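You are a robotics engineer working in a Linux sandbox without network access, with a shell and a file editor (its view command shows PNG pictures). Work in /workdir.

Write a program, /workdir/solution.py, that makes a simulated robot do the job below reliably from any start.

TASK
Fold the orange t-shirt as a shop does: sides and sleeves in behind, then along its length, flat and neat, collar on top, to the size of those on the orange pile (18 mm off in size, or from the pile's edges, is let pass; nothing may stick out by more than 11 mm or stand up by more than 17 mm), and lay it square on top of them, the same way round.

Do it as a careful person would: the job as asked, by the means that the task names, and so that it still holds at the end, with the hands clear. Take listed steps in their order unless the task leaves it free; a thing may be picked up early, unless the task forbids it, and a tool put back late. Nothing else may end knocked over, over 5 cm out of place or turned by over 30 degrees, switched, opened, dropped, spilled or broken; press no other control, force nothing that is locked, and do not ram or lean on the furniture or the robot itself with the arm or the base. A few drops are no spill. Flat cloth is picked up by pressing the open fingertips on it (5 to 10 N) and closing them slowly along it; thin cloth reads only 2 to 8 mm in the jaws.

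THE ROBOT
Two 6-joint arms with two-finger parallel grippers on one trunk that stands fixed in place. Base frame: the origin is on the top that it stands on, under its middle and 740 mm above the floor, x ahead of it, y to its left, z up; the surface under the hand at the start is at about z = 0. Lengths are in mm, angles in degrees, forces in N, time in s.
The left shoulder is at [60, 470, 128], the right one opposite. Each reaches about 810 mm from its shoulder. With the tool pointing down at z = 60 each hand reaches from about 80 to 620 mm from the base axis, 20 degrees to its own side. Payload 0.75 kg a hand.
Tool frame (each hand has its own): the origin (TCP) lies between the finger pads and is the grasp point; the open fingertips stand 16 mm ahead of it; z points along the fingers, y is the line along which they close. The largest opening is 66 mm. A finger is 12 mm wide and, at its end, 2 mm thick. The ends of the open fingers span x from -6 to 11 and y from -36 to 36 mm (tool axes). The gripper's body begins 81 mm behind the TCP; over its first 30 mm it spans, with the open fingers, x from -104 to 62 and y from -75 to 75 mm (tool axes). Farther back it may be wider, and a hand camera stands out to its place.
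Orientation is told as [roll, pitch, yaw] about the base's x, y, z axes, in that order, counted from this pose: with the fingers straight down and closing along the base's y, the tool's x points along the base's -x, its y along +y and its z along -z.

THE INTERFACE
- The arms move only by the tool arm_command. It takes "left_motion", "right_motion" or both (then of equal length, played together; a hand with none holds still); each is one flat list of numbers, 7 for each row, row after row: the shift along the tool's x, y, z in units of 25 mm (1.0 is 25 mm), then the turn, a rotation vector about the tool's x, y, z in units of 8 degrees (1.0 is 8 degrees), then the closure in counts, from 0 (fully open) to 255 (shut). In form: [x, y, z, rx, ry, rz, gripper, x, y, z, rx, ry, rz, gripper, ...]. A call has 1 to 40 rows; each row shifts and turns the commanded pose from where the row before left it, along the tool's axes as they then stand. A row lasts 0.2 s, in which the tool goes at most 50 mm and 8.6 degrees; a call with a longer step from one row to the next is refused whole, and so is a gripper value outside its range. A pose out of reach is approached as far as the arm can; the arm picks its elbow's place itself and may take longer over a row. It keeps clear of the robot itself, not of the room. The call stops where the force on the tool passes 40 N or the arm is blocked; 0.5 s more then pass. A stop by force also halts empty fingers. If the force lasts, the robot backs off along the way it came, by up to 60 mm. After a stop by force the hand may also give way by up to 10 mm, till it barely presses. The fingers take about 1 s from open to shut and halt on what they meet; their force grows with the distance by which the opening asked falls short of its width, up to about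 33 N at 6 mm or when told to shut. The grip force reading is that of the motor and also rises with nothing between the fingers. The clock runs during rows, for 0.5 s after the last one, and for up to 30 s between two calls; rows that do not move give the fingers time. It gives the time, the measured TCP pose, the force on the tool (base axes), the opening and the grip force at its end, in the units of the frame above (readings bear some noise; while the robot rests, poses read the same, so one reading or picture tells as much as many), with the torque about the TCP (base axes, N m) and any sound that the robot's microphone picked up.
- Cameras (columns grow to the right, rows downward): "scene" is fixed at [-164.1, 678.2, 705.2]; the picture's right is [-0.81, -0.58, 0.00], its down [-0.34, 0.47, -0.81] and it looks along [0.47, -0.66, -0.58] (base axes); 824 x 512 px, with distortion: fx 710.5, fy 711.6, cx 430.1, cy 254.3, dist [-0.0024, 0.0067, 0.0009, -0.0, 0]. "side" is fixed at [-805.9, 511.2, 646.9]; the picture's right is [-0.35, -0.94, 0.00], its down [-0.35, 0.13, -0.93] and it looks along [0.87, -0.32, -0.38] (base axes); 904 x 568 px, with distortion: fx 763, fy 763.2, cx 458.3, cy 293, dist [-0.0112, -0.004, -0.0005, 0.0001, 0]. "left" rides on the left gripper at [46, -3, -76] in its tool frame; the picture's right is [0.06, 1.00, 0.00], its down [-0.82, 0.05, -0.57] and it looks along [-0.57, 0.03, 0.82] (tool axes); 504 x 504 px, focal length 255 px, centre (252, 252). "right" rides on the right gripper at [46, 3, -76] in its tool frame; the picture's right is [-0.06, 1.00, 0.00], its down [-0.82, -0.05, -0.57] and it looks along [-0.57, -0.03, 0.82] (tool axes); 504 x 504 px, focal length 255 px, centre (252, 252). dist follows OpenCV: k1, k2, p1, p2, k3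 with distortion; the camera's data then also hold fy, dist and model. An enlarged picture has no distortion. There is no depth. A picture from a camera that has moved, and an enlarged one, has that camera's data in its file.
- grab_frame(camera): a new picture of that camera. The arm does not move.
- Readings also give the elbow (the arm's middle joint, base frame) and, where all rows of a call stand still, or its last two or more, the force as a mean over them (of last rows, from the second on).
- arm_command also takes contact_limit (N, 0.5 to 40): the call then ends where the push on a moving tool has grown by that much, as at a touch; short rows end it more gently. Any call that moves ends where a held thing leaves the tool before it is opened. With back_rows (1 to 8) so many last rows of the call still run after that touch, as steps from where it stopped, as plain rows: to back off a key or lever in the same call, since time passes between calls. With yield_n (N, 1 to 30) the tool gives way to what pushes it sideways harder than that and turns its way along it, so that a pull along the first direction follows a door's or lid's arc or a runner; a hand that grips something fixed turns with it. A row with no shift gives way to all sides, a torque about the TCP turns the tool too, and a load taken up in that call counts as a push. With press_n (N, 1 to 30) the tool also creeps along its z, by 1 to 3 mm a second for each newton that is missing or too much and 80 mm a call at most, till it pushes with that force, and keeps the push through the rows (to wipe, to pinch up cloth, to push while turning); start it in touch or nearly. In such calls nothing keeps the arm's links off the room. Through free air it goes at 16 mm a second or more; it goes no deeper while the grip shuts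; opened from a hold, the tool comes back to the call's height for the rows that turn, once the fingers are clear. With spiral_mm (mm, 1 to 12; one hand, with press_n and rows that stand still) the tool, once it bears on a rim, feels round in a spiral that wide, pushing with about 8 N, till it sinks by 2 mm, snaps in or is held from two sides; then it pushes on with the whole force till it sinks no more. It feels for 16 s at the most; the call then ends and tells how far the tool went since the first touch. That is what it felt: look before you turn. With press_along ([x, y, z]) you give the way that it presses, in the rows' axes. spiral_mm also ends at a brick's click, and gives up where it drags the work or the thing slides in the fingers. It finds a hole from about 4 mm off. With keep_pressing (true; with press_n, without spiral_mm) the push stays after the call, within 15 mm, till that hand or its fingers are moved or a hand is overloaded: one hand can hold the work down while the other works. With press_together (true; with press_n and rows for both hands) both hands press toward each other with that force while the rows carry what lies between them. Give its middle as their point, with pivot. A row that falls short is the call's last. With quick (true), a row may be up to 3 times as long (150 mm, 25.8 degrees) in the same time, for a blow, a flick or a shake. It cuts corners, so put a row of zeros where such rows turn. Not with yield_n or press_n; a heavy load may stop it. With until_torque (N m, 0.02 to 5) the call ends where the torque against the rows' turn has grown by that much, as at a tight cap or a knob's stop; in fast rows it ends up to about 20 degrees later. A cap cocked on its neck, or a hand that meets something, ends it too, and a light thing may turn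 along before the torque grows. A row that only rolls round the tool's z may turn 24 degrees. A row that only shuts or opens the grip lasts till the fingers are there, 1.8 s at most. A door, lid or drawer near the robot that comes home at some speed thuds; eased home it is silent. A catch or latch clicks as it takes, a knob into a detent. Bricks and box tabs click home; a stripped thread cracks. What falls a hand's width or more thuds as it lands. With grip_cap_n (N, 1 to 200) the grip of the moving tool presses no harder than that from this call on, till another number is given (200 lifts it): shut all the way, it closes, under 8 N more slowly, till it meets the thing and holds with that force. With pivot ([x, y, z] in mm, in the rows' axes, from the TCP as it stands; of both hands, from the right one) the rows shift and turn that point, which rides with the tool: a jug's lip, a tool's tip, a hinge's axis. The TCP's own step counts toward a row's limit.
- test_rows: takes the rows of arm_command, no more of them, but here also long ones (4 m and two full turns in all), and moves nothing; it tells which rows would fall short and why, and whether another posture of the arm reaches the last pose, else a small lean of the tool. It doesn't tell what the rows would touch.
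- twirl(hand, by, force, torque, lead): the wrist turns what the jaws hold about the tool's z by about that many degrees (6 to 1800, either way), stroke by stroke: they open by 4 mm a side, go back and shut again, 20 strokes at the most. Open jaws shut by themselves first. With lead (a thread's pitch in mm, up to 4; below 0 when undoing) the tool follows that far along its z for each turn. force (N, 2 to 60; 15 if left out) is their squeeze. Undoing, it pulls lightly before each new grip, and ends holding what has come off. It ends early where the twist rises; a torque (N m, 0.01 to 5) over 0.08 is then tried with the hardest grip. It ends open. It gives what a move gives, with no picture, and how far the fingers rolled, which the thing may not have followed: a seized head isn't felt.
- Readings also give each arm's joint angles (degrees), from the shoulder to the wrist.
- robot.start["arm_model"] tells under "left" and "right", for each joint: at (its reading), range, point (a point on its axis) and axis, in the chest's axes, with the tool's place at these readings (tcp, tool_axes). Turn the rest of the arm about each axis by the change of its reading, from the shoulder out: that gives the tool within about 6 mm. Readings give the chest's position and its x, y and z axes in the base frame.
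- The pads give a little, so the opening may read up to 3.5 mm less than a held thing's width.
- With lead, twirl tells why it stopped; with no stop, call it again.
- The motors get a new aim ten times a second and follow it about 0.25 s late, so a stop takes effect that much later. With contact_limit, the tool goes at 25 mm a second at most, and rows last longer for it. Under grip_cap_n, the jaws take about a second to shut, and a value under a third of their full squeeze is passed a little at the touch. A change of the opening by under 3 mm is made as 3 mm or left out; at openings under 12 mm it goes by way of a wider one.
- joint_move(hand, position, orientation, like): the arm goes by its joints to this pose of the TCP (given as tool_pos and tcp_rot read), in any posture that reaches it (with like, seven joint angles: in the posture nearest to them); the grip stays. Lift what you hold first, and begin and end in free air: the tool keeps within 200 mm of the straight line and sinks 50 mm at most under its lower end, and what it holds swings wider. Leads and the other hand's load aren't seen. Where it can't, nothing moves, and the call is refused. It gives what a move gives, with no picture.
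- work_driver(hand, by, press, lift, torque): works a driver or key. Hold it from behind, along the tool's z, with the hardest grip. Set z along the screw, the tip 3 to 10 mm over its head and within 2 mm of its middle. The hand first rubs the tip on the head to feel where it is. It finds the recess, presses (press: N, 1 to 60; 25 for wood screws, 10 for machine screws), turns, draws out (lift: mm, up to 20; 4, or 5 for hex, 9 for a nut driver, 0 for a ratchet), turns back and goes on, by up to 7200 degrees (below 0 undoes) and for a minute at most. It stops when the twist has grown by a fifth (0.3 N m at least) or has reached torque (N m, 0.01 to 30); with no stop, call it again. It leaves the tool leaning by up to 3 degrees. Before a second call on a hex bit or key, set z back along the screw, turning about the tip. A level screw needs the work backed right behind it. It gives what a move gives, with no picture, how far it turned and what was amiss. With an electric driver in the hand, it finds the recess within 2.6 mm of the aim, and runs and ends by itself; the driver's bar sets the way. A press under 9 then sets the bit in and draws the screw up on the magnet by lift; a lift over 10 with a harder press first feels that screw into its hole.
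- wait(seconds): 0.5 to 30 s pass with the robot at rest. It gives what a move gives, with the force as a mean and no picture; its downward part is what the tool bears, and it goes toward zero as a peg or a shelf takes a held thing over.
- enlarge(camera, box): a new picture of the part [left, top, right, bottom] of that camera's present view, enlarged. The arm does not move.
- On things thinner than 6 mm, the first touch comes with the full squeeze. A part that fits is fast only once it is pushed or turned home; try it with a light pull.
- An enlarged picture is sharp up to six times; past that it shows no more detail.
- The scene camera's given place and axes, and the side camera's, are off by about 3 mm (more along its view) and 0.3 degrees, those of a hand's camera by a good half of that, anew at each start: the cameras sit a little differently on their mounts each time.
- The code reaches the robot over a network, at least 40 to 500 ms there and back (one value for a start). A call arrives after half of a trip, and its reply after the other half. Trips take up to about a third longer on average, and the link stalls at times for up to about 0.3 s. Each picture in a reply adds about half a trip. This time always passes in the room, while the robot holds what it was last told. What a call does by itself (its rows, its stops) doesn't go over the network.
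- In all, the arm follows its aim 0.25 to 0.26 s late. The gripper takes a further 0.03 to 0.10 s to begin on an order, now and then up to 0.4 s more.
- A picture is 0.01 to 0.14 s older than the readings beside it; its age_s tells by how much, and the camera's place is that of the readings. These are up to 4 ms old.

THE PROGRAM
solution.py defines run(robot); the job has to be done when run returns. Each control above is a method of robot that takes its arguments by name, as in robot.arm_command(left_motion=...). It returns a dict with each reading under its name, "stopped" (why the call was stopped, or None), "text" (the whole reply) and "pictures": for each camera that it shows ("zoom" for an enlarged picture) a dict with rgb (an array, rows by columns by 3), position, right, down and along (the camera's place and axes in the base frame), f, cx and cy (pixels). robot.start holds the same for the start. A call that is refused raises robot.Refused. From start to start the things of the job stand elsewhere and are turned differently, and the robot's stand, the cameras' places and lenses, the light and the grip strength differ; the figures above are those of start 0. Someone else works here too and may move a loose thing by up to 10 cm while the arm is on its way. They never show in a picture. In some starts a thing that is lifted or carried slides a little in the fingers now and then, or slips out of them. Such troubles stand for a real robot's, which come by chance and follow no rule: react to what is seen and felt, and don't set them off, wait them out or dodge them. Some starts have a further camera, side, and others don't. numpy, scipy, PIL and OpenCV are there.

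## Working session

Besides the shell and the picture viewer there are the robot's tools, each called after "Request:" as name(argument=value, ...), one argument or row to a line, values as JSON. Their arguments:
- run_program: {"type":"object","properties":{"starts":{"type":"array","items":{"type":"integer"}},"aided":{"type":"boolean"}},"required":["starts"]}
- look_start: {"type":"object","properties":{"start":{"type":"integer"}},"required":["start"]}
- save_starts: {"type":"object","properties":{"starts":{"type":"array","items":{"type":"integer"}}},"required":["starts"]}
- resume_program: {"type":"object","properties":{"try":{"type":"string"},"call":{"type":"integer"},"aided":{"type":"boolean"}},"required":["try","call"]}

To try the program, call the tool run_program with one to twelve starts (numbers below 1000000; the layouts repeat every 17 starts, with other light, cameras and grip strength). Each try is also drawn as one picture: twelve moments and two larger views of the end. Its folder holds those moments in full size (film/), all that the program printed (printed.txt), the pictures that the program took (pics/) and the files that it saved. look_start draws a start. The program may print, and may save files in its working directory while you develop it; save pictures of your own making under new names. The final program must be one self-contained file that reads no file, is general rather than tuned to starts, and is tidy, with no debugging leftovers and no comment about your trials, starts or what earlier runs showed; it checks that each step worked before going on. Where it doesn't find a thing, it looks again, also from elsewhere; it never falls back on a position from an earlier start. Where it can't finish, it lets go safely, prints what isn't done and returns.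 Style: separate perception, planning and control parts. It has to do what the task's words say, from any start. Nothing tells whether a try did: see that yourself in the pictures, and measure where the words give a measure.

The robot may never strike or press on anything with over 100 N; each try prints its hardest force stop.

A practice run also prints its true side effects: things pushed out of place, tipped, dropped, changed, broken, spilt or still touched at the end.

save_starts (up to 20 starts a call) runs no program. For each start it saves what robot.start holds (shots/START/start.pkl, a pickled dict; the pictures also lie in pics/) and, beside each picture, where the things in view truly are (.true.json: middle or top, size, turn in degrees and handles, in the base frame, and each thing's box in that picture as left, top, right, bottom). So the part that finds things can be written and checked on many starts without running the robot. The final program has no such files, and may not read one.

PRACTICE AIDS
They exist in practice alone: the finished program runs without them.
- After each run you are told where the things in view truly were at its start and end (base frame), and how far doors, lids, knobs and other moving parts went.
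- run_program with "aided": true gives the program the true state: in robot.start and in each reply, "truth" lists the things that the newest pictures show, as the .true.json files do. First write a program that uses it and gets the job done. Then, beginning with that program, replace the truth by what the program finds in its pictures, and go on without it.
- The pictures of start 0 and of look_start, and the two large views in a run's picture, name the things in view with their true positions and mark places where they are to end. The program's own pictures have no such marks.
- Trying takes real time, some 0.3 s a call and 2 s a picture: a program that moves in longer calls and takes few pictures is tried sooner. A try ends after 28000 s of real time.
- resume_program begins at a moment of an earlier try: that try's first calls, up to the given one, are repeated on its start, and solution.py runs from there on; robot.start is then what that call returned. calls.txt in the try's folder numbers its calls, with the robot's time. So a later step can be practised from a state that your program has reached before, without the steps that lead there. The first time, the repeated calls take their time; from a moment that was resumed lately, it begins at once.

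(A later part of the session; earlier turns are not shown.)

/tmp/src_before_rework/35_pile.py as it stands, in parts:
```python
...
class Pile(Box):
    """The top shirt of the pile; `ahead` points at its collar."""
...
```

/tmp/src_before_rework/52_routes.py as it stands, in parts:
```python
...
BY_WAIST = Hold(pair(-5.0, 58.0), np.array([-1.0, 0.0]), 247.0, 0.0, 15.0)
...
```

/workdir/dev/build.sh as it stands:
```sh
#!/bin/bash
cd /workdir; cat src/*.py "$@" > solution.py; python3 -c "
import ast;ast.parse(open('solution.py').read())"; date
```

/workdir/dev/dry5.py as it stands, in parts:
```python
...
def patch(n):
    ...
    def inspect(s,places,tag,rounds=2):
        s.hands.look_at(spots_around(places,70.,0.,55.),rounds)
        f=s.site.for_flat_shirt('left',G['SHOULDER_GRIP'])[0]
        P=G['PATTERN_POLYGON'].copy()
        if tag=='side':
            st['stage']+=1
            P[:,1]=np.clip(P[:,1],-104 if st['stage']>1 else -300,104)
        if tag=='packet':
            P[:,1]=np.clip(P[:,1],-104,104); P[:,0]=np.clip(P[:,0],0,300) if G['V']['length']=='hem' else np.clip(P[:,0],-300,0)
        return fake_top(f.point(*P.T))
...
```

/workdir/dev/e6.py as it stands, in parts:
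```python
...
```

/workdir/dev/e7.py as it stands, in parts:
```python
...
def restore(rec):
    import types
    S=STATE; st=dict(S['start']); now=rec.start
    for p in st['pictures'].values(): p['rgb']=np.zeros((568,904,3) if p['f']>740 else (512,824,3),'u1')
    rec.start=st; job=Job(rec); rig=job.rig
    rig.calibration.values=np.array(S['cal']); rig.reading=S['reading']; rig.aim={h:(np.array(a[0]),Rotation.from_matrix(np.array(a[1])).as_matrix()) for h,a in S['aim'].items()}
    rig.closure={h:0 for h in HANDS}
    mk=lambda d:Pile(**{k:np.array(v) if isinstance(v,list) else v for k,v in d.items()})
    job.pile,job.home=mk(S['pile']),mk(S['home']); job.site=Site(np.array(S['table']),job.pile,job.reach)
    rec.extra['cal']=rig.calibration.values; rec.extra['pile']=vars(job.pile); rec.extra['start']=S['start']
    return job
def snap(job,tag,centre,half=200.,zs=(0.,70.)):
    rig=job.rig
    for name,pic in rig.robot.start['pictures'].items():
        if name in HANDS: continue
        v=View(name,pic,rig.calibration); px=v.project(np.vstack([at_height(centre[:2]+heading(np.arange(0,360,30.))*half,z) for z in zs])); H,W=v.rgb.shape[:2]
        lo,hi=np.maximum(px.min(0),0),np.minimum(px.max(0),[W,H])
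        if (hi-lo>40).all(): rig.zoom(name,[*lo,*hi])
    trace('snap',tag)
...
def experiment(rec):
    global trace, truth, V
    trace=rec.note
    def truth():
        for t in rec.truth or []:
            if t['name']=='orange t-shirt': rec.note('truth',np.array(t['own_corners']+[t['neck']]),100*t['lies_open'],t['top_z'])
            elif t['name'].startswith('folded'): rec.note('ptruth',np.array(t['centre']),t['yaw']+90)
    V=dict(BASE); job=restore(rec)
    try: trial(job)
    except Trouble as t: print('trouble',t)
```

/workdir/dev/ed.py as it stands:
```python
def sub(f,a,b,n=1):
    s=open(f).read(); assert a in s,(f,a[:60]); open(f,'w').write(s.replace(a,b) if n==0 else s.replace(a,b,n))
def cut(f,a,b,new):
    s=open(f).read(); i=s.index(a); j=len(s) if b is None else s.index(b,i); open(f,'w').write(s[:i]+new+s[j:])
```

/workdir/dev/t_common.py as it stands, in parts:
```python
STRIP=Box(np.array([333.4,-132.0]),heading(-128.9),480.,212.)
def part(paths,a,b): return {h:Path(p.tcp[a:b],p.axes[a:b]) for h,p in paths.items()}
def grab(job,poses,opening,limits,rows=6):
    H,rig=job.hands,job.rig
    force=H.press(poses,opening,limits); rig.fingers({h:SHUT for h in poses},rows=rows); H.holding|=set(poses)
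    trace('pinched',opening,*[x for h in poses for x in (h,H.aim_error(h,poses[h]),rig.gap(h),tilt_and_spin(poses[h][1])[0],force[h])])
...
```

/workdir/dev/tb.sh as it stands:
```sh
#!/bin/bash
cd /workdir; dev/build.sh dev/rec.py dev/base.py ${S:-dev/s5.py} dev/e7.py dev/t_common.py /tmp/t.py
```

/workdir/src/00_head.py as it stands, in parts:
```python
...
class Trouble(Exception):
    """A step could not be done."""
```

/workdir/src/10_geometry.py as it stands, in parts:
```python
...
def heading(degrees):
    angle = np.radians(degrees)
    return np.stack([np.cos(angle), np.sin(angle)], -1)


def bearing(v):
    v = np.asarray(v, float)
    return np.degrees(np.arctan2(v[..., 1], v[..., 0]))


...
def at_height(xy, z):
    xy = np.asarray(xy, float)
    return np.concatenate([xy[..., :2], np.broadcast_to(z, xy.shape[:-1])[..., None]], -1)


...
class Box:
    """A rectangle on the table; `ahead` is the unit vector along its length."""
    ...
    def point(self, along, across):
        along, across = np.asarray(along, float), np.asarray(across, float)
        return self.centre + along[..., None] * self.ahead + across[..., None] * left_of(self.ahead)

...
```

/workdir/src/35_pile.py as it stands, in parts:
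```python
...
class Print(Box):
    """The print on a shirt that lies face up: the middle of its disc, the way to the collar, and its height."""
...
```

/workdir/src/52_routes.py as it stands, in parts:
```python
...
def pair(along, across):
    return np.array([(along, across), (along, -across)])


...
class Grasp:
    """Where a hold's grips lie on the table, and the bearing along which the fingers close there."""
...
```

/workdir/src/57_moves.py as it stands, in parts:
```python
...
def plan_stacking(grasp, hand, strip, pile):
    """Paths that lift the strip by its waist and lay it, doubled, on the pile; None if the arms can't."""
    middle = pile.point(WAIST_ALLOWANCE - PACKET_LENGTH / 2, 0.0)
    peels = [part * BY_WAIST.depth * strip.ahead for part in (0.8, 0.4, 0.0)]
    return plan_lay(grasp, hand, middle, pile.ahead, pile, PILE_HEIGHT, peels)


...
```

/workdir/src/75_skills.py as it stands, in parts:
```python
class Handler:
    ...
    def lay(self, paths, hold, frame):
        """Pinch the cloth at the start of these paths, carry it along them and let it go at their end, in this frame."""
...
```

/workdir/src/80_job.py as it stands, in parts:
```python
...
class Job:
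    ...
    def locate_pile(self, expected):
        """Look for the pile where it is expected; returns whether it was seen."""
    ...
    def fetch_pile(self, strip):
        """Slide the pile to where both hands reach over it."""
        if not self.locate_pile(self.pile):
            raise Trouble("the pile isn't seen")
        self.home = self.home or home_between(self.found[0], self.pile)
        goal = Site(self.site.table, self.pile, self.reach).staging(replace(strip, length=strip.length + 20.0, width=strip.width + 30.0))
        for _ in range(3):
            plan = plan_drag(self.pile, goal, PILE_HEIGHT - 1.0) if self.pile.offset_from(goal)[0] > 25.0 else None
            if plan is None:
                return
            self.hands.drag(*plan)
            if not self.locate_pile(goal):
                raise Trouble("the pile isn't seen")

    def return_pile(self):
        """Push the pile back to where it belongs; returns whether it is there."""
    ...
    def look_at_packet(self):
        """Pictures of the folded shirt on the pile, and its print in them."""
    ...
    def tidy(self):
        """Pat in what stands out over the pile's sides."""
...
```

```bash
    """The paths on which both hands lift the cloth, taut between them, and lay it out in a frame."""
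    tips, postures = ({hand: start[k] for hand, start in starts.items()} for k in (0, 1))
    across = left_of(frame.ahead) * np.sign(frame.ahead[0]) * (span / 2 + TAUT)
    ends = {hand: site.above(frame.centre + SIDE[hand] * across, 10.0) for hand in HANDS}
    routes, turns = laying_routes(tips, ends, frame.ahead, 360.0, 25.0)
    return plan_carry(routes, postures, turns, site.pile)[0]


def plan_lay(''')
open('src/57_moves.py','a').write('''

def pat_place(over, places):
    """The middle of the part of an edge that stands out most."""
    weight = np.maximum(over - over.max() + 5.0, 0.0)
    return np.clip(weight @ places / weight.sum(), *np.sort(places[[2, -3]], 0))


def home_between(found, now):
    """Where a pile that has shifted since it was found is to end: near both places, as far as that can be."""
    back = found.centre - now.centre
    return replace(now, centre=now.centre + back * min(0.5, 35.0 / max(norm(back), 1.0)))
''')
f='src/45_folded.py'
sub(f,"    crease = straight_edge(Outline.of(top), expected, side)\n","    crease = straight_edge(top, expected, side)\n")
sub(f,"    outline = Outline.of(top)\n    edges = [straight_edge(outline,","    edges = [straight_edge(top,")
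sub(f,"def straight_edge(outline, frame, side):","def straight_edge(top, frame, side):")
sub(f,"    along, across = (frame.local(outline","    if not top.shows_cloth():\n        return None\n    outline = Outline.of(top)\n    along, across = (frame.local(outline")
cut('dev/e6.py','BASE=','def DEV_zoom',"BASE=dict(time=380.,disc_tol=30.,stray_tol=20.,width_tol=40.,length_tol=50.,tuck_in=160.,tuck_up=165.,pat_min=8.,pat_in=2.,pat_open=40.)\n")
sub('dev/e6.py',"job.hands.put_down(MIDDLE)","job.hands.put_down()")
sub('dev/e6.py',"    job=Job(rec)\n","""    DEV_apply(V); job=Job(rec)
""")
sub('dev/e6.py',"def DEV_more(job): pass\n","""def DEV_apply(V):
    global STRIP_WIDTH,TAPER,WAIST_ALLOWANCE
    STRIP_WIDTH,TAPER=V.get('strip',(STRIP_WIDTH,TAPER)); WAIST_ALLOWANCE=V.get('waist_end',WAIST_ALLOWANCE)
    object.__setattr__(BY_WAIST,'grips',pair(V.get('waist',BY_WAIST.grips[0,0]),STRIP_WIDTH/2-V.get('waist_in',28.)))
    for name,holds in dict(hem=[BY_HEM],side=BY_SIDE.values(),waist_touch=[BY_WAIST],sleeve=[BY_SLEEVES]).items():
        for h in holds: object.__setattr__(h,'touch',replace(h.touch,**V.get(name,{})))
""")
sub('dev/env.py',"np.set_printoptions","def trace(*a): pass\nnp.set_printoptions")
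sub('dev/tops.py',"Pile(**X['pile'])","Box(*[X['pile'][k] for k in('centre','ahead','length','width')])")
sub('dev/states.py',"top.views=top.detail=None","top.detail=None")
E
rm /tmp/states_*; cat dev/sheet.py | head -20; cat dev/sim/job.py | cut -c1-220
```

```text
exec(open('/workdir/dev/env.py').read())
def views_of(run):
    L,X=loadlog(run); c=Calibration(L[0][2]); 
    if 'cal' in X: c.values=X['cal']
    out=[]; n=0
    for name,k,o in L[1:]:
        if name=='note': continue
        n+=1
        if name in('grab_frame','enlarge'): out.append((n,View(k['camera'],list(o['pictures'].values())[0],c),o.get('truth')))
    return out,L,X
def crop(im,grid,lo,hi):
    a=grid.to_pixels(np.array(hi)).astype(int); b=grid.to_pixels(np.array(lo)).astype(int); return im[a[1]:b[1],a[0]:b[0]]
# usage: job.py state layouts...   closed loop on the surrogate
exec(open('/workdir/dev/sim/robot.py').read()); exec(open('/workdir/dev/sim/lab.py').read().split('\n',1)[1]); import traceback
SRC=''.join(open(f).read() for f in sorted(glob.glob('/workdir/src/*.py')))+open('/workdir/dev/e6.py').read()
def initial(kind,n,kw):
    table,pc,pa,heap=WORLDS[n%17]; rng=np.random.default_rng(n); c=Cloth(**kw); heap=np.array(heap,float).reshape(-1,3).mean(0)
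    if kind=='heap':
        c.place(shirt_frame(heap[:2],rng.uniform(0,360)),rng.random()<.5); p=c.X[rng.integers(c.inner)]*[1,1,0]
        c.pinch({'left':(p,down(0))}); c.move({'left':[p,at_height(heap,560.),at_height(heap+rng.normal(0,40,3),250.),at_height(heap+rng.normal(0,30,3),70.)]},450); c.release()
    return c
def go(job):
    kind,n,var=job; out=[]; ims=[]; G={}; exec(compile(SRC,'sol','exec'),G); G['calibrate']=lambda *a:1.0; t0=time.time()
    c=initial(kind,n,ENS[var.get('cloth',n%4)]); G['V']={**G['BASE'],**var}
    if kind!='heap':
        table,pc,pa,heap=WORLDS[n%17]; site=G['Site'](table,G['Pile'](np.array(pc,float),heading(pa) if np.ndim(pa)==0 else np.array(pa),244.,215.,41.),G['Reach']())
        c.place(site.placements.best(site.laying_cost(G['BY_HEM'],HANDS[n%2]))[0],kind=='up')
    r=SimRobot(n%17,c,slop=1.5,seed=n); r.extra={}; r.warn=lambda *a:(out.append('! '+fmt(*a)) if not out[-1].startswith('! '+a[0]) else 0)
    def trace(*a):
        out.append(fmt(round(r.t),*a)); open(f'/tmp/job{n}.txt','w').write('\n'.join(out))
        if time.time()-t0>150: raise RuntimeError('slow')
        if a[0] in('inspect','stacked'):
            X=c.X; mid=(X.min(0)+X.max(0))[:2]/2; final=a[0]=='stacked'
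            ims.append(label(ortho(c,c.pile.centre if final else mid,340 if final else 680,170,bearing(c.pile.ahead) if final else 0),fmt(n,round(r.t),a[0] if final else a[1])))
            if final: out.append('RESULT '+fmt(box_of(c,c.pile),c.X[:,2].max()-41))
    G['DEV_zoom']=G['DEV_look']=lambda *a:0
    G['trace']=trace; G['truth']=lambda:0; out.append('')
    try: j=G['Job'](r); j.run()
    except G['Trouble'] as t: out.append('GAVE UP '+str(t))
    except Exception: out.append('ERROR '+traceback.format_exc()[-700:])
    out.append('END '+fmt(r.t,'pile',*c.pile.offset_from(r.home),box_of(c,c.pile),'real',time.time()-t0)); open(f'/tmp/job{n}.txt','w').write('\n'.join(out)); pickle.dump(ims,open(f'/tmp/job{n}.pkl','wb'))
    print(n,*[o for o in out if o.startswith(('!','RES','GAVE','ERR','END')) or 'trouble' in o.split()[1:2]],sep=' | ',flush=True); return ims
if __name__=='__main__':
    var=eval(os.environ.get('VAR','{}')); R=pmap(go,[(sys.argv[1],int(n),var) for n in sys.argv[2:]]); show(sum(R,[]),9)
```

```bash
cd /workdir; python3 - <<'E'
exec(open('/workdir/dev/ed.py').read())
sub('src/80_job.py','''        if not self.locate_pile(self.pile):
            raise Trouble("the pile isn't seen")
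        self.home = self.home or home_between(self.found[0], self.pile)
''','''        seen = self.locate_pile(self.pile)
        self.home = self.home or home_between(self.found[0], self.pile)
        if not seen:
            raise Trouble("the pile isn't seen")
''')
sub('dev/e7.py',"mk=lambda d:Pile(**{k:np.array(v) if isinstance(v,list) else v for k,v in d.items()})","mk=lambda d:Box(np.array(d['centre']),np.array(d['ahead']),244.,215.)")
sub('dev/e7.py',"; job.site=Site","; job.mark=Print(job.pile.point(-9.,7.),job.pile.ahead,94.,94.,35.); job.found=job.pile,job.mark; job.site=Site")
sub('dev/e7.py',"V=dict(BASE); job","V=dict(BASE); globals().update(DEV_look=lambda job,tag:snap(job,tag,job.pile.centre,185.),DEV_zoom=lambda *a:0); job")
open('dev/base.py','w').write('\n'+[l for l in open('dev/e6.py') if l.startswith('BASE')][0])
open('dev/t_common.py','w').write('''STRIP=Box(np.array([333.4,-132.0]),heading(-128.9),480.,212.)
def air_fold(job,w=78.,at=3.):
    s=STRIP; grasp=Grasp(BY_WAIST,at_height(s.point(*pair(at,w).T),0.),bearing(s.ahead),True)
    job.hands.lay(plan_stacking(grasp,job.site.on_left,s,job.pile),BY_WAIST,job.pile)
''')
s=open('dev/sim/job.py').read()
s=s.replace("G['Pile'](np.array(pc,float),heading(pa) if np.ndim(pa)==0 else np.array(pa),244.,215.,41.)","G['Box'](np.array(pc,float),heading(pa) if np.ndim(pa)==0 else np.array(pa),244.,215.)").replace("'stacked')","'packet')").replace("=='stacked'","=='packet'").replace("G['V']={**G['BASE'],**var}","G['V']={**G['BASE'],**var}; G['DEV_apply'](G['V'])")
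open('dev/sim/job.py','w').write(s)
E
grep -n "Pile(" dev/sim/*.py | cut -c1-160; grep -n "Refused\|def wait" dev/sim/robot.py
cat > /tmp/t.py <<'E'
def trial(job):
    air_fold(job)
    job.tidy()
    start=job.pile
    for shift in ([110.,110.],[130.,-20.]):
        job.home=replace(start,centre=start.centre+shift); job.return_pile()
    job.look_at_packet()
E
dev/tb.sh; timeout 500 python3 dev/mock.py 2>&1 | tail -40
```

```text
dev/sim/stack.py:7:        c=Cloth(**ENS[n%4]); table,pc,pa,heap=WORLDS[n%17]; site=Site(table,Pile(np.array(pc,float),heading(pa) if np.ndim(pa)==0 else np.arr
4:    class Refused(Exception): pass
26:    def wait(s,seconds): s.t+=seconds; return s.reading()
33:                if norm(r[:3])*25>50*lim or norm(r[3:6])*8>8.6*lim: raise s.Refused(f'step {r}')
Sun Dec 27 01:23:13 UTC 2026
real 6
sim s 112.6
# lay plan 40.0 37.4 -41.4
# pinched right [2.6, 2.3, -2.0] 5.0 [-14.6, 11.8] 10.7 left [1.3, -3.3, -2.0] 5.0 [2.9, -2.4] 17.6
# placed right [368.8, 180.1, 64.0] [-0.0, 0.1, 0.0] [12.3, 37.5] -3.2 left [341.9, 337.8, 64.1] [-0.1, 0.1, -0.1] [0.0, -15.0] -3.2
# packet 12
# over [[70, 70, 70, 70, 70, 70, 70, 70, 70, 70, 70], [70, 70, 70, 70, 70, 70, 70, 70, 70, 70, 70], [70, 70, 70, 70, 70, 70, 70, 70, 70, 70, 70], [70, 70, 70, 70, 70, 70, 70, 70, 70, 70, 70]]
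# push plan [-127.0, -89.9] 151.6
# home 155.6 0.0
# push plan [-124.8, 41.6] 36.6 left [-106.0, 70.0]
# pushed [0.0, -0.0, 0.0] [-0.0, 0.0, 0.0] [18.0, -12.7] -3.2
# pile unseen
# push plan [-18.8, -28.4] 1.4 right [-18.8, -28.4]
# pushed [-0.0, 0.0, 0.0] [0.0, -0.1, -0.1] [9.2, 13.1] -3.2
# pile unseen
# home 0.0 0.0
# packet 12
# over [[70, 70, 70, 70, 70, 70, 70, 70, 70, 70, 70], [70, 70, 70, 70, 70, 70, 70, 70, 70, 70, 70], [70, 70, 70, 70, 70, 70, 70, 70, 70, 70, 70], [70, 70, 70, 70, 70, 70, 70, 70, 70, 70, 70]]
```

```bash
cd /workdir; sed -i 's/(\[110.,110.\],\[130.,-20.\])/([130.,-20.],[215.,95.])/' /tmp/t.py; dev/tb.sh; timeout 500 python3 dev/mock.py 2>&1 | grep -v over | tail -40
```

```text
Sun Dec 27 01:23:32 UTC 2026
real 6
sim s 138.79999999999998
# lay plan 40.0 37.4 -41.4
# pinched right [2.6, 2.3, -2.0] 5.0 [-14.6, 11.8] 10.7 left [1.3, -3.3, -2.0] 5.0 [2.9, -2.4] 17.6
# placed right [368.8, 180.1, 64.0] [-0.0, 0.1, 0.0] [12.3, 37.5] -3.2 left [341.9, 337.8, 64.1] [-0.1, 0.1, -0.1] [0.0, -15.0] -3.2
# packet 12
# push plan [-124.8, 41.6] 36.6 left [-106.0, 70.0]
# pushed [0.0, -0.0, 0.0] [-0.0, 0.0, 0.0] [18.0, -12.7] -3.2
# pile unseen
# push plan [-18.8, -28.4] 1.4 right [-18.8, -28.4]
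# pushed [-0.0, 0.0, 0.0] [0.0, -0.1, -0.1] [9.2, 13.1] -3.2
# pile unseen
# home 0.0 0.0
# push plan [-103.2, -99.0] 0.7 left [-103.2, -99.0]
# pushed [-0.0, 0.0, -0.0] [0.0, -0.0, 0.0] [12.7, 18.0] -3.2
# pile unseen
# home 0.0 0.0
# packet 12
```

Request:
resume_program(
  try="014_start5",
  call=149,
  aided=true,
)

```text
start 5: the program ran to its end; ended at 501 s after 180 calls; force stops 0; side effects: camp pile was pushed out of place; picture: runs/018_start5/film.png
truly, at the start (base frame, mm): orange t-shirt middle [213.0, -14.0, 30.0], its own corners (two of the hem, then the upper outer ends) [[285.0, -49.0, 2.0], [229.0, 12.0, 4.0], [241.0, 68.0, 1.0], [250.0, -112.0, 1.0]], the middle of its top edge [120.0, 30.0, 9.0], 18% lying open; folded orange t-shirt middle [273.0, 269.0, 31.0], turned 102.0 degrees; folded orange t-shirt middle [260.0, 267.0, 10.0], turned 99.0 degrees
truly, at the end (base frame, mm): orange t-shirt middle [496.0, 320.0, 53.0], its own corners (two of the hem, then the upper outer ends) [[375.0, 275.0, 55.0], [406.0, 424.0, 50.0], [446.0, 350.0, 47.0], [448.0, 323.0, 46.0]], the middle of its top edge [386.0, 356.0, 44.0], 31% lying open; folded orange t-shirt middle [484.0, 321.0, 31.0], turned 80.0 degrees; folded orange t-shirt middle [456.0, 360.0, 10.0], turned 76.0 degrees
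real 877
```

```bash
cd /workdir; grep "^#" runs/018_start5/trace.txt | grep -v snap | cut -c1-260; cat dev/tv.py; CAM=side python3 dev/tv.py 380 018
```

```text
# lay plan 40.0 37.4 -41.4
# pinched right [1.9, -1.1, -1.0] 6.5 [-14.6, 11.8] 12.0 left [-5.7, 1.3, -1.4] 7.0 [2.9, -2.4] 12.4
# placed right [370.7, 179.1, 62.2] [-1.9, 1.0, 1.8] [12.3, 37.5] -3.9 left [343.5, 335.9, 64.1] [-1.7, 1.9, -0.1] [0.0, -15.0] -5.0
# packet 6 [-4.8, -6.8] -1.3 59.7
# truth [[186.0, 155.0, 57.0], [150.0, 305.0, 52.0], [217.0, 252.0, 46.0], [229.0, 228.0, 46.0], [161.0, 233.0, 45.0]] 30.0 76.0
# ptruth [266.0, 240.0, 31.0] 192.0
# ptruth [253.0, 241.0, 10.0] 189.0
# over [[-18, -13, -6, -14, -18, -18, -17, -9, -12, -16, -24], [-4, -2, 1, 3, 2, 0, 0, -25, -25, -25, -25], [-25, 8, 17, 19, 15, 11, 6, 3, 4, 3, -4], [-9, -25, -25, 4, 11, -25, 18, 23, 23, 13, -25]]
# pushed [4.1, 5.1, -0.9] [2.6, 0.6, 10.5] [-3.7, 21.7] -4.9
# pushed [2.2, 4.6, -10.7] [6.3, 0.1, -7.2] [2.7, -15.7] -3.0
# packet 6 [-5.0, -8.3] -2.5 59.7
# truth [[182.0, 158.0, 56.0], [150.0, 308.0, 52.0], [217.0, 254.0, 46.0], [229.0, 230.0, 46.0], [160.0, 236.0, 44.0]] 30.0 76.0
# ptruth [266.0, 241.0, 31.0] 192.0
# over [[-17, -11, -10, -14, -17, -18, -16, -6, -10, -14, -22], [-6, -5, 1, 0, 2, 0, 0, -25, -25, -25, -25], [-25, 8, 11, 13, 8, 8, 4, 3, 3, 2, -6], [-8, -25, -25, 6, 11, 15, 17, 19, 21, 11, -25]]
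# push plan [-124.8, 41.6] 36.6 left [-106.0, 70.0]
# pushed [6.2, 9.3, -24.1] [10.4, 6.5, -25.6] [18.0, -12.7] -1.1
# pileat [366.7, 192.9] -171.7 60.1 4
# truth [[283.0, 109.0, 56.0], [256.0, 258.0, 52.0], [319.0, 204.0, 46.0], [331.0, 180.0, 46.0], [262.0, 188.0, 45.0]] 30.0 76.0
# push plan [-32.1, -26.3] 1.9 left [-32.1, -26.3]
# pushed [15.3, 19.0, -54.2] [2.6, 2.7, 5.8] [13.1, 17.6] -3.3
# pileat [401.1, 228.6] -175.0 58.6 4
# truth [[311.0, 151.0, 55.0], [294.0, 302.0, 51.0], [354.0, 244.0, 46.0], [364.0, 219.0, 46.0], [295.0, 231.0, 44.0]] 30.0 76.0
# ptruth [399.0, 231.0, 31.0] 188.0
# ptruth [356.0, 251.0, 10.0] 186.0
# home 8.3 -4.7
# push plan [-87.7, -102.7] 0.8 left [-87.7, -102.7]
# pushed [14.7, 19.7, -54.6] [8.3, 11.1, 8.4] [14.1, 16.9] -0.2
# pileat [487.0, 306.5] 170.6 64.8 4
# truth [[374.0, 264.0, 54.0], [409.0, 412.0, 50.0], [447.0, 337.0, 47.0], [448.0, 310.0, 46.0], [387.0, 344.0, 44.0]] 31.0 74.0
# ptruth [484.0, 309.0, 31.0] 169.0
# ptruth [456.0, 354.0, 10.0] 165.0
# push plan [12.5, -30.4] 0.6 left [12.5, -30.4]
# pushed [32.7, -9.0, -4.7] [8.9, 10.3, 6.4] [3.6, 21.7] -1.2
# pileat [486.2, 317.4] 167.1 59.5 4
# truth [[375.0, 271.0, 55.0], [406.0, 421.0, 50.0], [446.0, 346.0, 47.0], [448.0, 320.0, 46.0], [386.0, 352.0, 44.0]] 30.0 75.0
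# ptruth [484.0, 317.0, 31.0] 170.0
# ptruth [456.0, 359.0, 10.0] 166.0
# push plan [11.1, -19.1] 0.7 left [11.1, -19.1]
# pushed [58.5, -9.2, -18.7] [23.3, 13.0, 5.5] [4.9, 21.4] 2.7
# pileat [485.3, 321.1] 165.0 60.6 4
# truth [[375.0, 275.0, 55.0], [406.0, 424.0, 50.0], [446.0, 350.0, 47.0], [448.0, 323.0, 46.0], [386.0, 356.0, 44.0]] 31.0 77.0
# ptruth [484.0, 321.0, 31.0] 170.0
# ptruth [456.0, 360.0, 10.0] 166.0
# push plan [10.0, -15.3] 5.2 left [5.5, -16.8]
# pushed [48.9, 38.7, 2.5] [20.1, 20.1, 5.3] [5.7, 21.3] 2.4
# pileat [485.8, 321.2] 164.1 62.9 4
# truth [[375.0, 275.0, 55.0], [406.0, 424.0, 50.0], [446.0, 350.0, 47.0], [448.0, 323.0, 46.0], [386.0, 356.0, 44.0]] 31.0 77.0
# ptruth [484.0, 321.0, 31.0] 170.0
# ptruth [456.0, 360.0, 10.0] 166.0
# push plan [10.7, -14.8] 5.3 left [6.2, -16.5]
# pushed [51.3, 40.7, -3.5] [19.4, 19.5, 5.4] [6.0, 21.2] 2.1
# pileat [486.5, 321.9] 165.1 60.2 4
# truth [[375.0, 275.0, 55.0], [406.0, 424.0, 50.0], [446.0, 350.0, 47.0], [448.0, 323.0, 46.0], [386.0, 356.0, 44.0]] 31.0 77.0
# ptruth [484.0, 321.0, 31.0] 170.0
# ptruth [456.0, 360.0, 10.0] 166.0
# push plan [10.7, -13.9] 5.2 left [6.5, -15.6]
# pushed [53.3, 31.6, -15.3] [19.8, 22.9, 5.4] [5.7, 21.3] 4.7
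# pileat [487.4, 322.6] 165.6 59.6 4
# truth [[375.0, 275.0, 55.0], [406.0, 424.0, 50.0], [446.0, 350.0, 47.0], [448.0, 323.0, 46.0], [386.0, 356.0, 44.0]] 31.0 78.0
# ptruth [484.0, 321.0, 31.0] 170.0
# ptruth [456.0, 360.0, 10.0] 166.0
# home 17.7 -24.1
# packet 6 [-3.5, -5.8] -1.1 61.1
# truth [[375.0, 275.0, 55.0], [406.0, 424.0, 50.0], [446.0, 350.0, 47.0], [448.0, 323.0, 46.0], [386.0, 356.0, 44.0]] 31.0 78.0
# ptruth [484.0, 321.0, 31.0] 170.0
# ptruth [456.0, 360.0, 10.0] 166.0
# over [[-1, 3, 19, 24, 29, 30, 28, 29, 11, 3, -2], [15, -25, -25, -25, -25, -25, -25, -25, -25, -25, -25], [3, 37, 38, 34, 29, 23, 23, 18, 16, -25, 12], [-25, -25, 34, -25, -25, -25, -25, 30, 26, 15, 3]]
# usage: tv.py px run... : pictures of a resumed trial
exec(open('/workdir/dev/sheet.py').read())
px=int(sys.argv[1]); ims=[]; only=os.environ.get('TAGS')
for run in sys.argv[2:]:
    run=sorted(glob.glob('/workdir/runs/'+run+'*'))[-1].split('/')[-1]
    L,X=loadlog(run); c=Calibration(X['start']); c.values=X['cal']; got=[]; truth={}; pile=Pile(**X['pile'])
    for name,k,o in L[1:]:
        if name in('grab_frame','enlarge'):
            got.append((k['camera'],name,list(o['pictures'].values())[0]))
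            for t in o.get('truth') or []: truth[t['name'][:3]+str(t['centre'][2]>20 or t['name'][0]=='o')]=t
        if name=='note' and o.startswith('snap'):
            tag=o.split()[1]
            if only and tag not in only.split(','): got=[]; continue
            if tag.startswith('top'):
                t=truth['oraTrue']; p=truth.get('folTrue'); B=Box(np.array(p['centre'][:2]),heading(p['yaw']+90.),244.,215.) if p else pile; z=58.
                if len(o.split())>2: w=[float(x) for x in o.split()[2:]]; B=Box(np.array(w[:2]),heading(w[2]),244.,215.); z=w[3]
                size=360. if len(o.split())<7 else w[4]; g=Grid((-size/2,-size/2),(size/2,size/2),size/px); P=at_height(B.point(*np.moveaxis(g.points(),-1,0)),z)
                best=np.zeros(g.shape); im=np.zeros(g.shape+(3,),'u1')
                for v in [View(a,pic,c) for a,_,pic in got]:
                    q=v.project(P).astype('f4'); ok=cv2.remap(usable_pixels(v,None).astype('f4'),q,None,1)>0.9; s=v.position-at_height(B.centre,50.); w=ok*(ok.mean()**3*(s[2]/norm(s))**3+1e-6)
                    im[w>best]=cv2.remap(v.rgb,q,None,cv2.INTER_CUBIC)[w>best]; best=np.maximum(best,w)
                im=np.clip(im*(215/np.percentile(im[...,0],85)),0,255).astype('u1')[:px,:px].copy()
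                cv2.polylines(im,[g.to_pixels(B.local(B.corners())).round().astype(np.int32)],True,(0,255,255),1)
                for q,col in zip(t['own_corners']+[t['neck']],[(0,0,255)]*2+[(0,200,0)]*2+[(255,0,255)]): cv2.circle(im,tuple(g.to_pixels(B.local(np.array(q))).round().astype(int).tolist()),3,col,-1)
                ims.append(label(im,f"{run[:3]} {tag} z{t['top_z']}")); print(run,tag,[np.r_[B.local(np.array(q)),q[2]].round().astype(int).tolist() for q in t['own_corners']+[t['neck']]],t['top_z'])
            else:
                for cam,_,pic in got:
                    if os.environ.get('CAM',cam)!=cam: continue
                    z=pic['rgb']; f=px/max(z.shape[:2]); z=cv2.resize(z,None,fx=f,fy=f,interpolation=cv2.INTER_AREA); o_=np.zeros((px,px,3),'u1'); o_[:z.shape[0],:z.shape[1]]=np.clip(z*(215/max(np.percentile(z[...,0],90),1)),0,255)[:px,:px]
                    ims.append(label(o_,f'{run[:3]} {tag} {cam}'))
            got=[]
show(ims,min(len(ims),1560//(px+2)))Traceback (most recent call last):
  File "/workdir/dev/tv.py", line 6, in <module>
    L,X=loadlog(run); c=Calibration(X['start']); c.values=X['cal']; got=[]; truth={}; pile=Pile(**X['pile'])
                                                                                           ^^^^
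NameError: name 'Pile' is not defined
```

View /workdir/runs/018_start5/film.png

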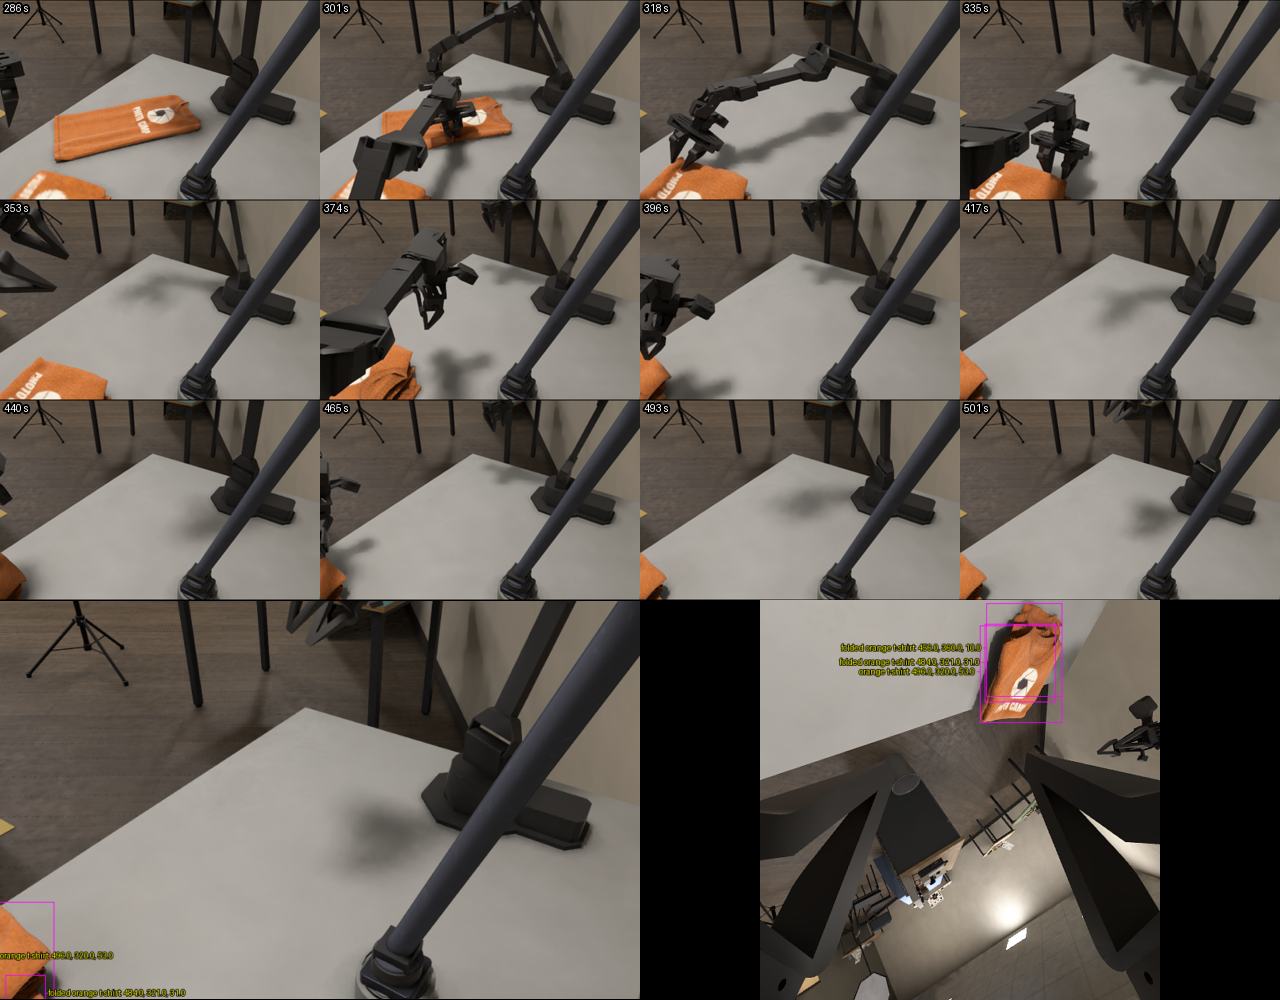

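```bash
cd /workdir && ls && wc -l src/* && cat src/70_rig*
```

```text
dev
pics
runs
shots
solution.py
src
start0
    26 src/00_head.py
   195 src/10_geometry.py
   210 src/20_camera.py
    85 src/30_map.py
   166 src/35_pile.py
   222 src/40_shirt.py
    77 src/45_folded.py
   278 src/50_armplan.py
   161 src/52_routes.py
   271 src/55_site.py
   126 src/57_moves.py
   133 src/70_rig.py
   144 src/75_skills.py
   325 src/80_job.py
  2419 total

# =============================================================================
# Control
# =============================================================================

OPEN, SHUT = 0, 255
JOINT_FRICTION = 3.2                         # N; it shows as an upward force on a hand that moves down


def closure_for(opening):
    return int(round(255 * (1 - opening / FULL_OPENING)))


def stepped(pose, row):
    tcp, axes = pose
    return tcp + axes @ row[:3], axes @ from_rotvec(row[3:6])


class Rig:
    """The two arms and the cameras, in true (calibrated) coordinates."""

    def __init__(self, robot):
        self.robot = robot
        self.reading = robot.start
        self.calibration = Calibration(robot.start)
        self.aim = {hand: read_pose(robot.start, hand) for hand in HANDS}
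        self.closure = {hand: closure_for(min(self.gap(hand), FULL_OPENING)) for hand in HANDS}

    def gap(self, hand):
        return self.reading[hand + "_finger_gap"]

    def pressure(self, hand):
        """The force with which a hand that has come down presses on what is under it."""
        return self.reading[hand + "_wrist_force"][2] - JOINT_FRICTION

    def joints(self, hand):
        return inverse(hand, *read_pose(self.reading, hand)) + self.calibration.joint_offsets(hand)

    def pose(self, hand):
        return forward(hand, self.joints(hand))

    def target(self, hand):
        """The pose that the hand was last told to take."""
        return forward(hand, inverse(hand, *self.aim[hand]) + self.calibration.joint_offsets(hand))

    def tip(self, hand):
        tcp, axes = self.pose(hand)
        return tcp + TIP * axes[:, 2]

    def look(self, camera):
        return View(camera, self.robot.grab_frame(camera=camera)["pictures"][camera], self.calibration)

    def zoom(self, camera, box):
        reply = self.robot.enlarge(camera=camera, box=[int(edge) for edge in box])
        return View(camera, reply["pictures"]["zoom"], self.calibration)

    def send(self, rows, **options):
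        """Play rows (shift, turn and closure for each hand); returns how many were played before the call ended."""
        motions = {hand + "_motion": np.round(np.asarray(part, float) / [25, 25, 25, 8, 8, 8, 1], 5).ravel().tolist()
                   for hand, part in rows.items()}
        try:
            self.reading = self.robot.arm_command(**motions, **options)
        except self.robot.Refused as refusal:
            self.reading = self.robot.wait(seconds=0.5)
            self.aim.update({hand: read_pose(self.reading, hand) for hand in rows})
            raise Trouble("the robot refused a move") from refusal
        aims = {hand: list(itertools.accumulate(part, stepped, initial=self.aim[hand])) for hand, part in rows.items()}
        stopped = self.reading["stopped"]
        ends = [int(row) for row in re.findall(r"(?:stopped in|as the arm can:) row (\d+)", self.reading["text"])]
        played = min(ends + [len(part) for part in rows.values() if not (stopped and ends)],
                     key=lambda row: sum(norm(aims[hand][row][0] - read_pose(self.reading, hand)[0]) for hand in rows))
        for hand, part in rows.items():
            self.closure[hand] = int(part[played - 1][6])
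            self.aim[hand] = read_pose(self.reading, hand) if stopped or "press_n" in options else aims[hand][played]
        if stopped and "held thing" not in stopped:
            raise Trouble("the arms were stopped on their way")
        return played

    def follow(self, paths, speed=45.0, turning=8.0, closure=None, rest=0, **options):
        """Move the hands together along their paths, at most `speed` mm and `turning` degrees a row."""
        count = max(len(path.tcp) for path in paths.values())
        paths = {hand: path.stretched(count) for hand, path in paths.items()}
        effort = np.max([path.effort(speed, turning) for path in paths.values()], 0)
        effort = np.r_[0.0, np.cumsum(effort + 1e-6)]
        steps = np.ones(int(np.ceil(effort[-1] + 0.8 * (effort[-1] > 1.2))))
        steps[[0, -1]] = 0.6
        index = np.r_[np.interp(np.cumsum(steps) / steps.sum() * effort[-1], effort, np.arange(count)), [count - 1.0] * rest]
        while len(index):
            rows = {}
            for hand, path in paths.items():
                told = self._as_told(hand, path.at(index[:40]))
                rows[hand] = np.column_stack([told, np.full(len(told), (closure or {}).get(hand, self.closure[hand]))])
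            longest = max(max(norm(part[:, :3]).max() / 50.0, norm(part[:, 3:6]).max() / 8.6) for part in rows.values())
            index = index[self.send(rows, **options, **({"quick": True} if longest > 0.995 else {})):]

    def _as_told(self, hand, path):
        """The steps, in the tool's own axes, that make the true hand pass through these poses."""
        joints = nearest_joints(hand, path.tcp, path.axes) - self.calibration.joint_offsets(hand)
        joints = nearest_joints(hand, *forward(hand, joints))
        told = straight_path(self.aim[hand]) + Path(*forward(hand, joints))
        before = np.swapaxes(told.axes[:-1], 1, 2)
        return np.column_stack([np.einsum("nij,nj->ni", before, np.diff(told.tcp, axis=0)),
                                to_rotvec(before @ told.axes[1:])])

    def travel(self, goals, closure=None, rest=0):
        """Move empty hands through the air to these poses, one after the other if they would meet."""
        paths = {hand: free_path(hand, self.target(hand), goal, floor=130.0) for hand, goal in goals.items()}
        turns = [list(paths)]
        if len(paths) == 2:
            spheres = {hand: arm_spheres(hand, path.tcp, path.axes) for hand, path in paths.items()}
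            if arms_gap(*spheres.values())[3:-3].min() < 5.0:
                first = max(paths, key=lambda hand: min(arms_gap(spheres[hand], spheres[OTHER[hand]][0]).min(),
                                                        arms_gap(spheres[hand][-1], spheres[OTHER[hand]]).min()))
                turns = [[first], [OTHER[first]]]
        for hands in turns:
            self.follow({hand: paths[hand] for hand in hands}, speed=70.0, turning=16.0, closure=closure, rest=rest)

    def shift(self, shifts, **options):
        """Move the hands by these vectors without turning them."""
        paths = {}
        for hand, vector in shifts.items():
            tcp, axes = self.target(hand)
            paths[hand] = straight_path((tcp, axes), (tcp + vector, axes))
        self.follow(paths, **options)

    def fingers(self, closures, rows=4):
        """Open or shut the fingers over so many rows, in which the hands all but stand still."""
        steps = np.outer((-1.0) ** np.arange(rows + 1), [0.0, 0.0, 0.6, 0.0, 0.0, 0.0])
        share = np.minimum(np.arange(1, rows + 2) / rows, 1.0)
        ramps = {hand: np.column_stack([steps, np.round(self.closure[hand] + share * (goal - self.closure[hand]))])
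                 for hand, goal in closures.items()}
        if self.send(ramps) < rows:
            self.send({hand: np.r_[np.zeros(6), goal][None] for hand, goal in closures.items()})
```

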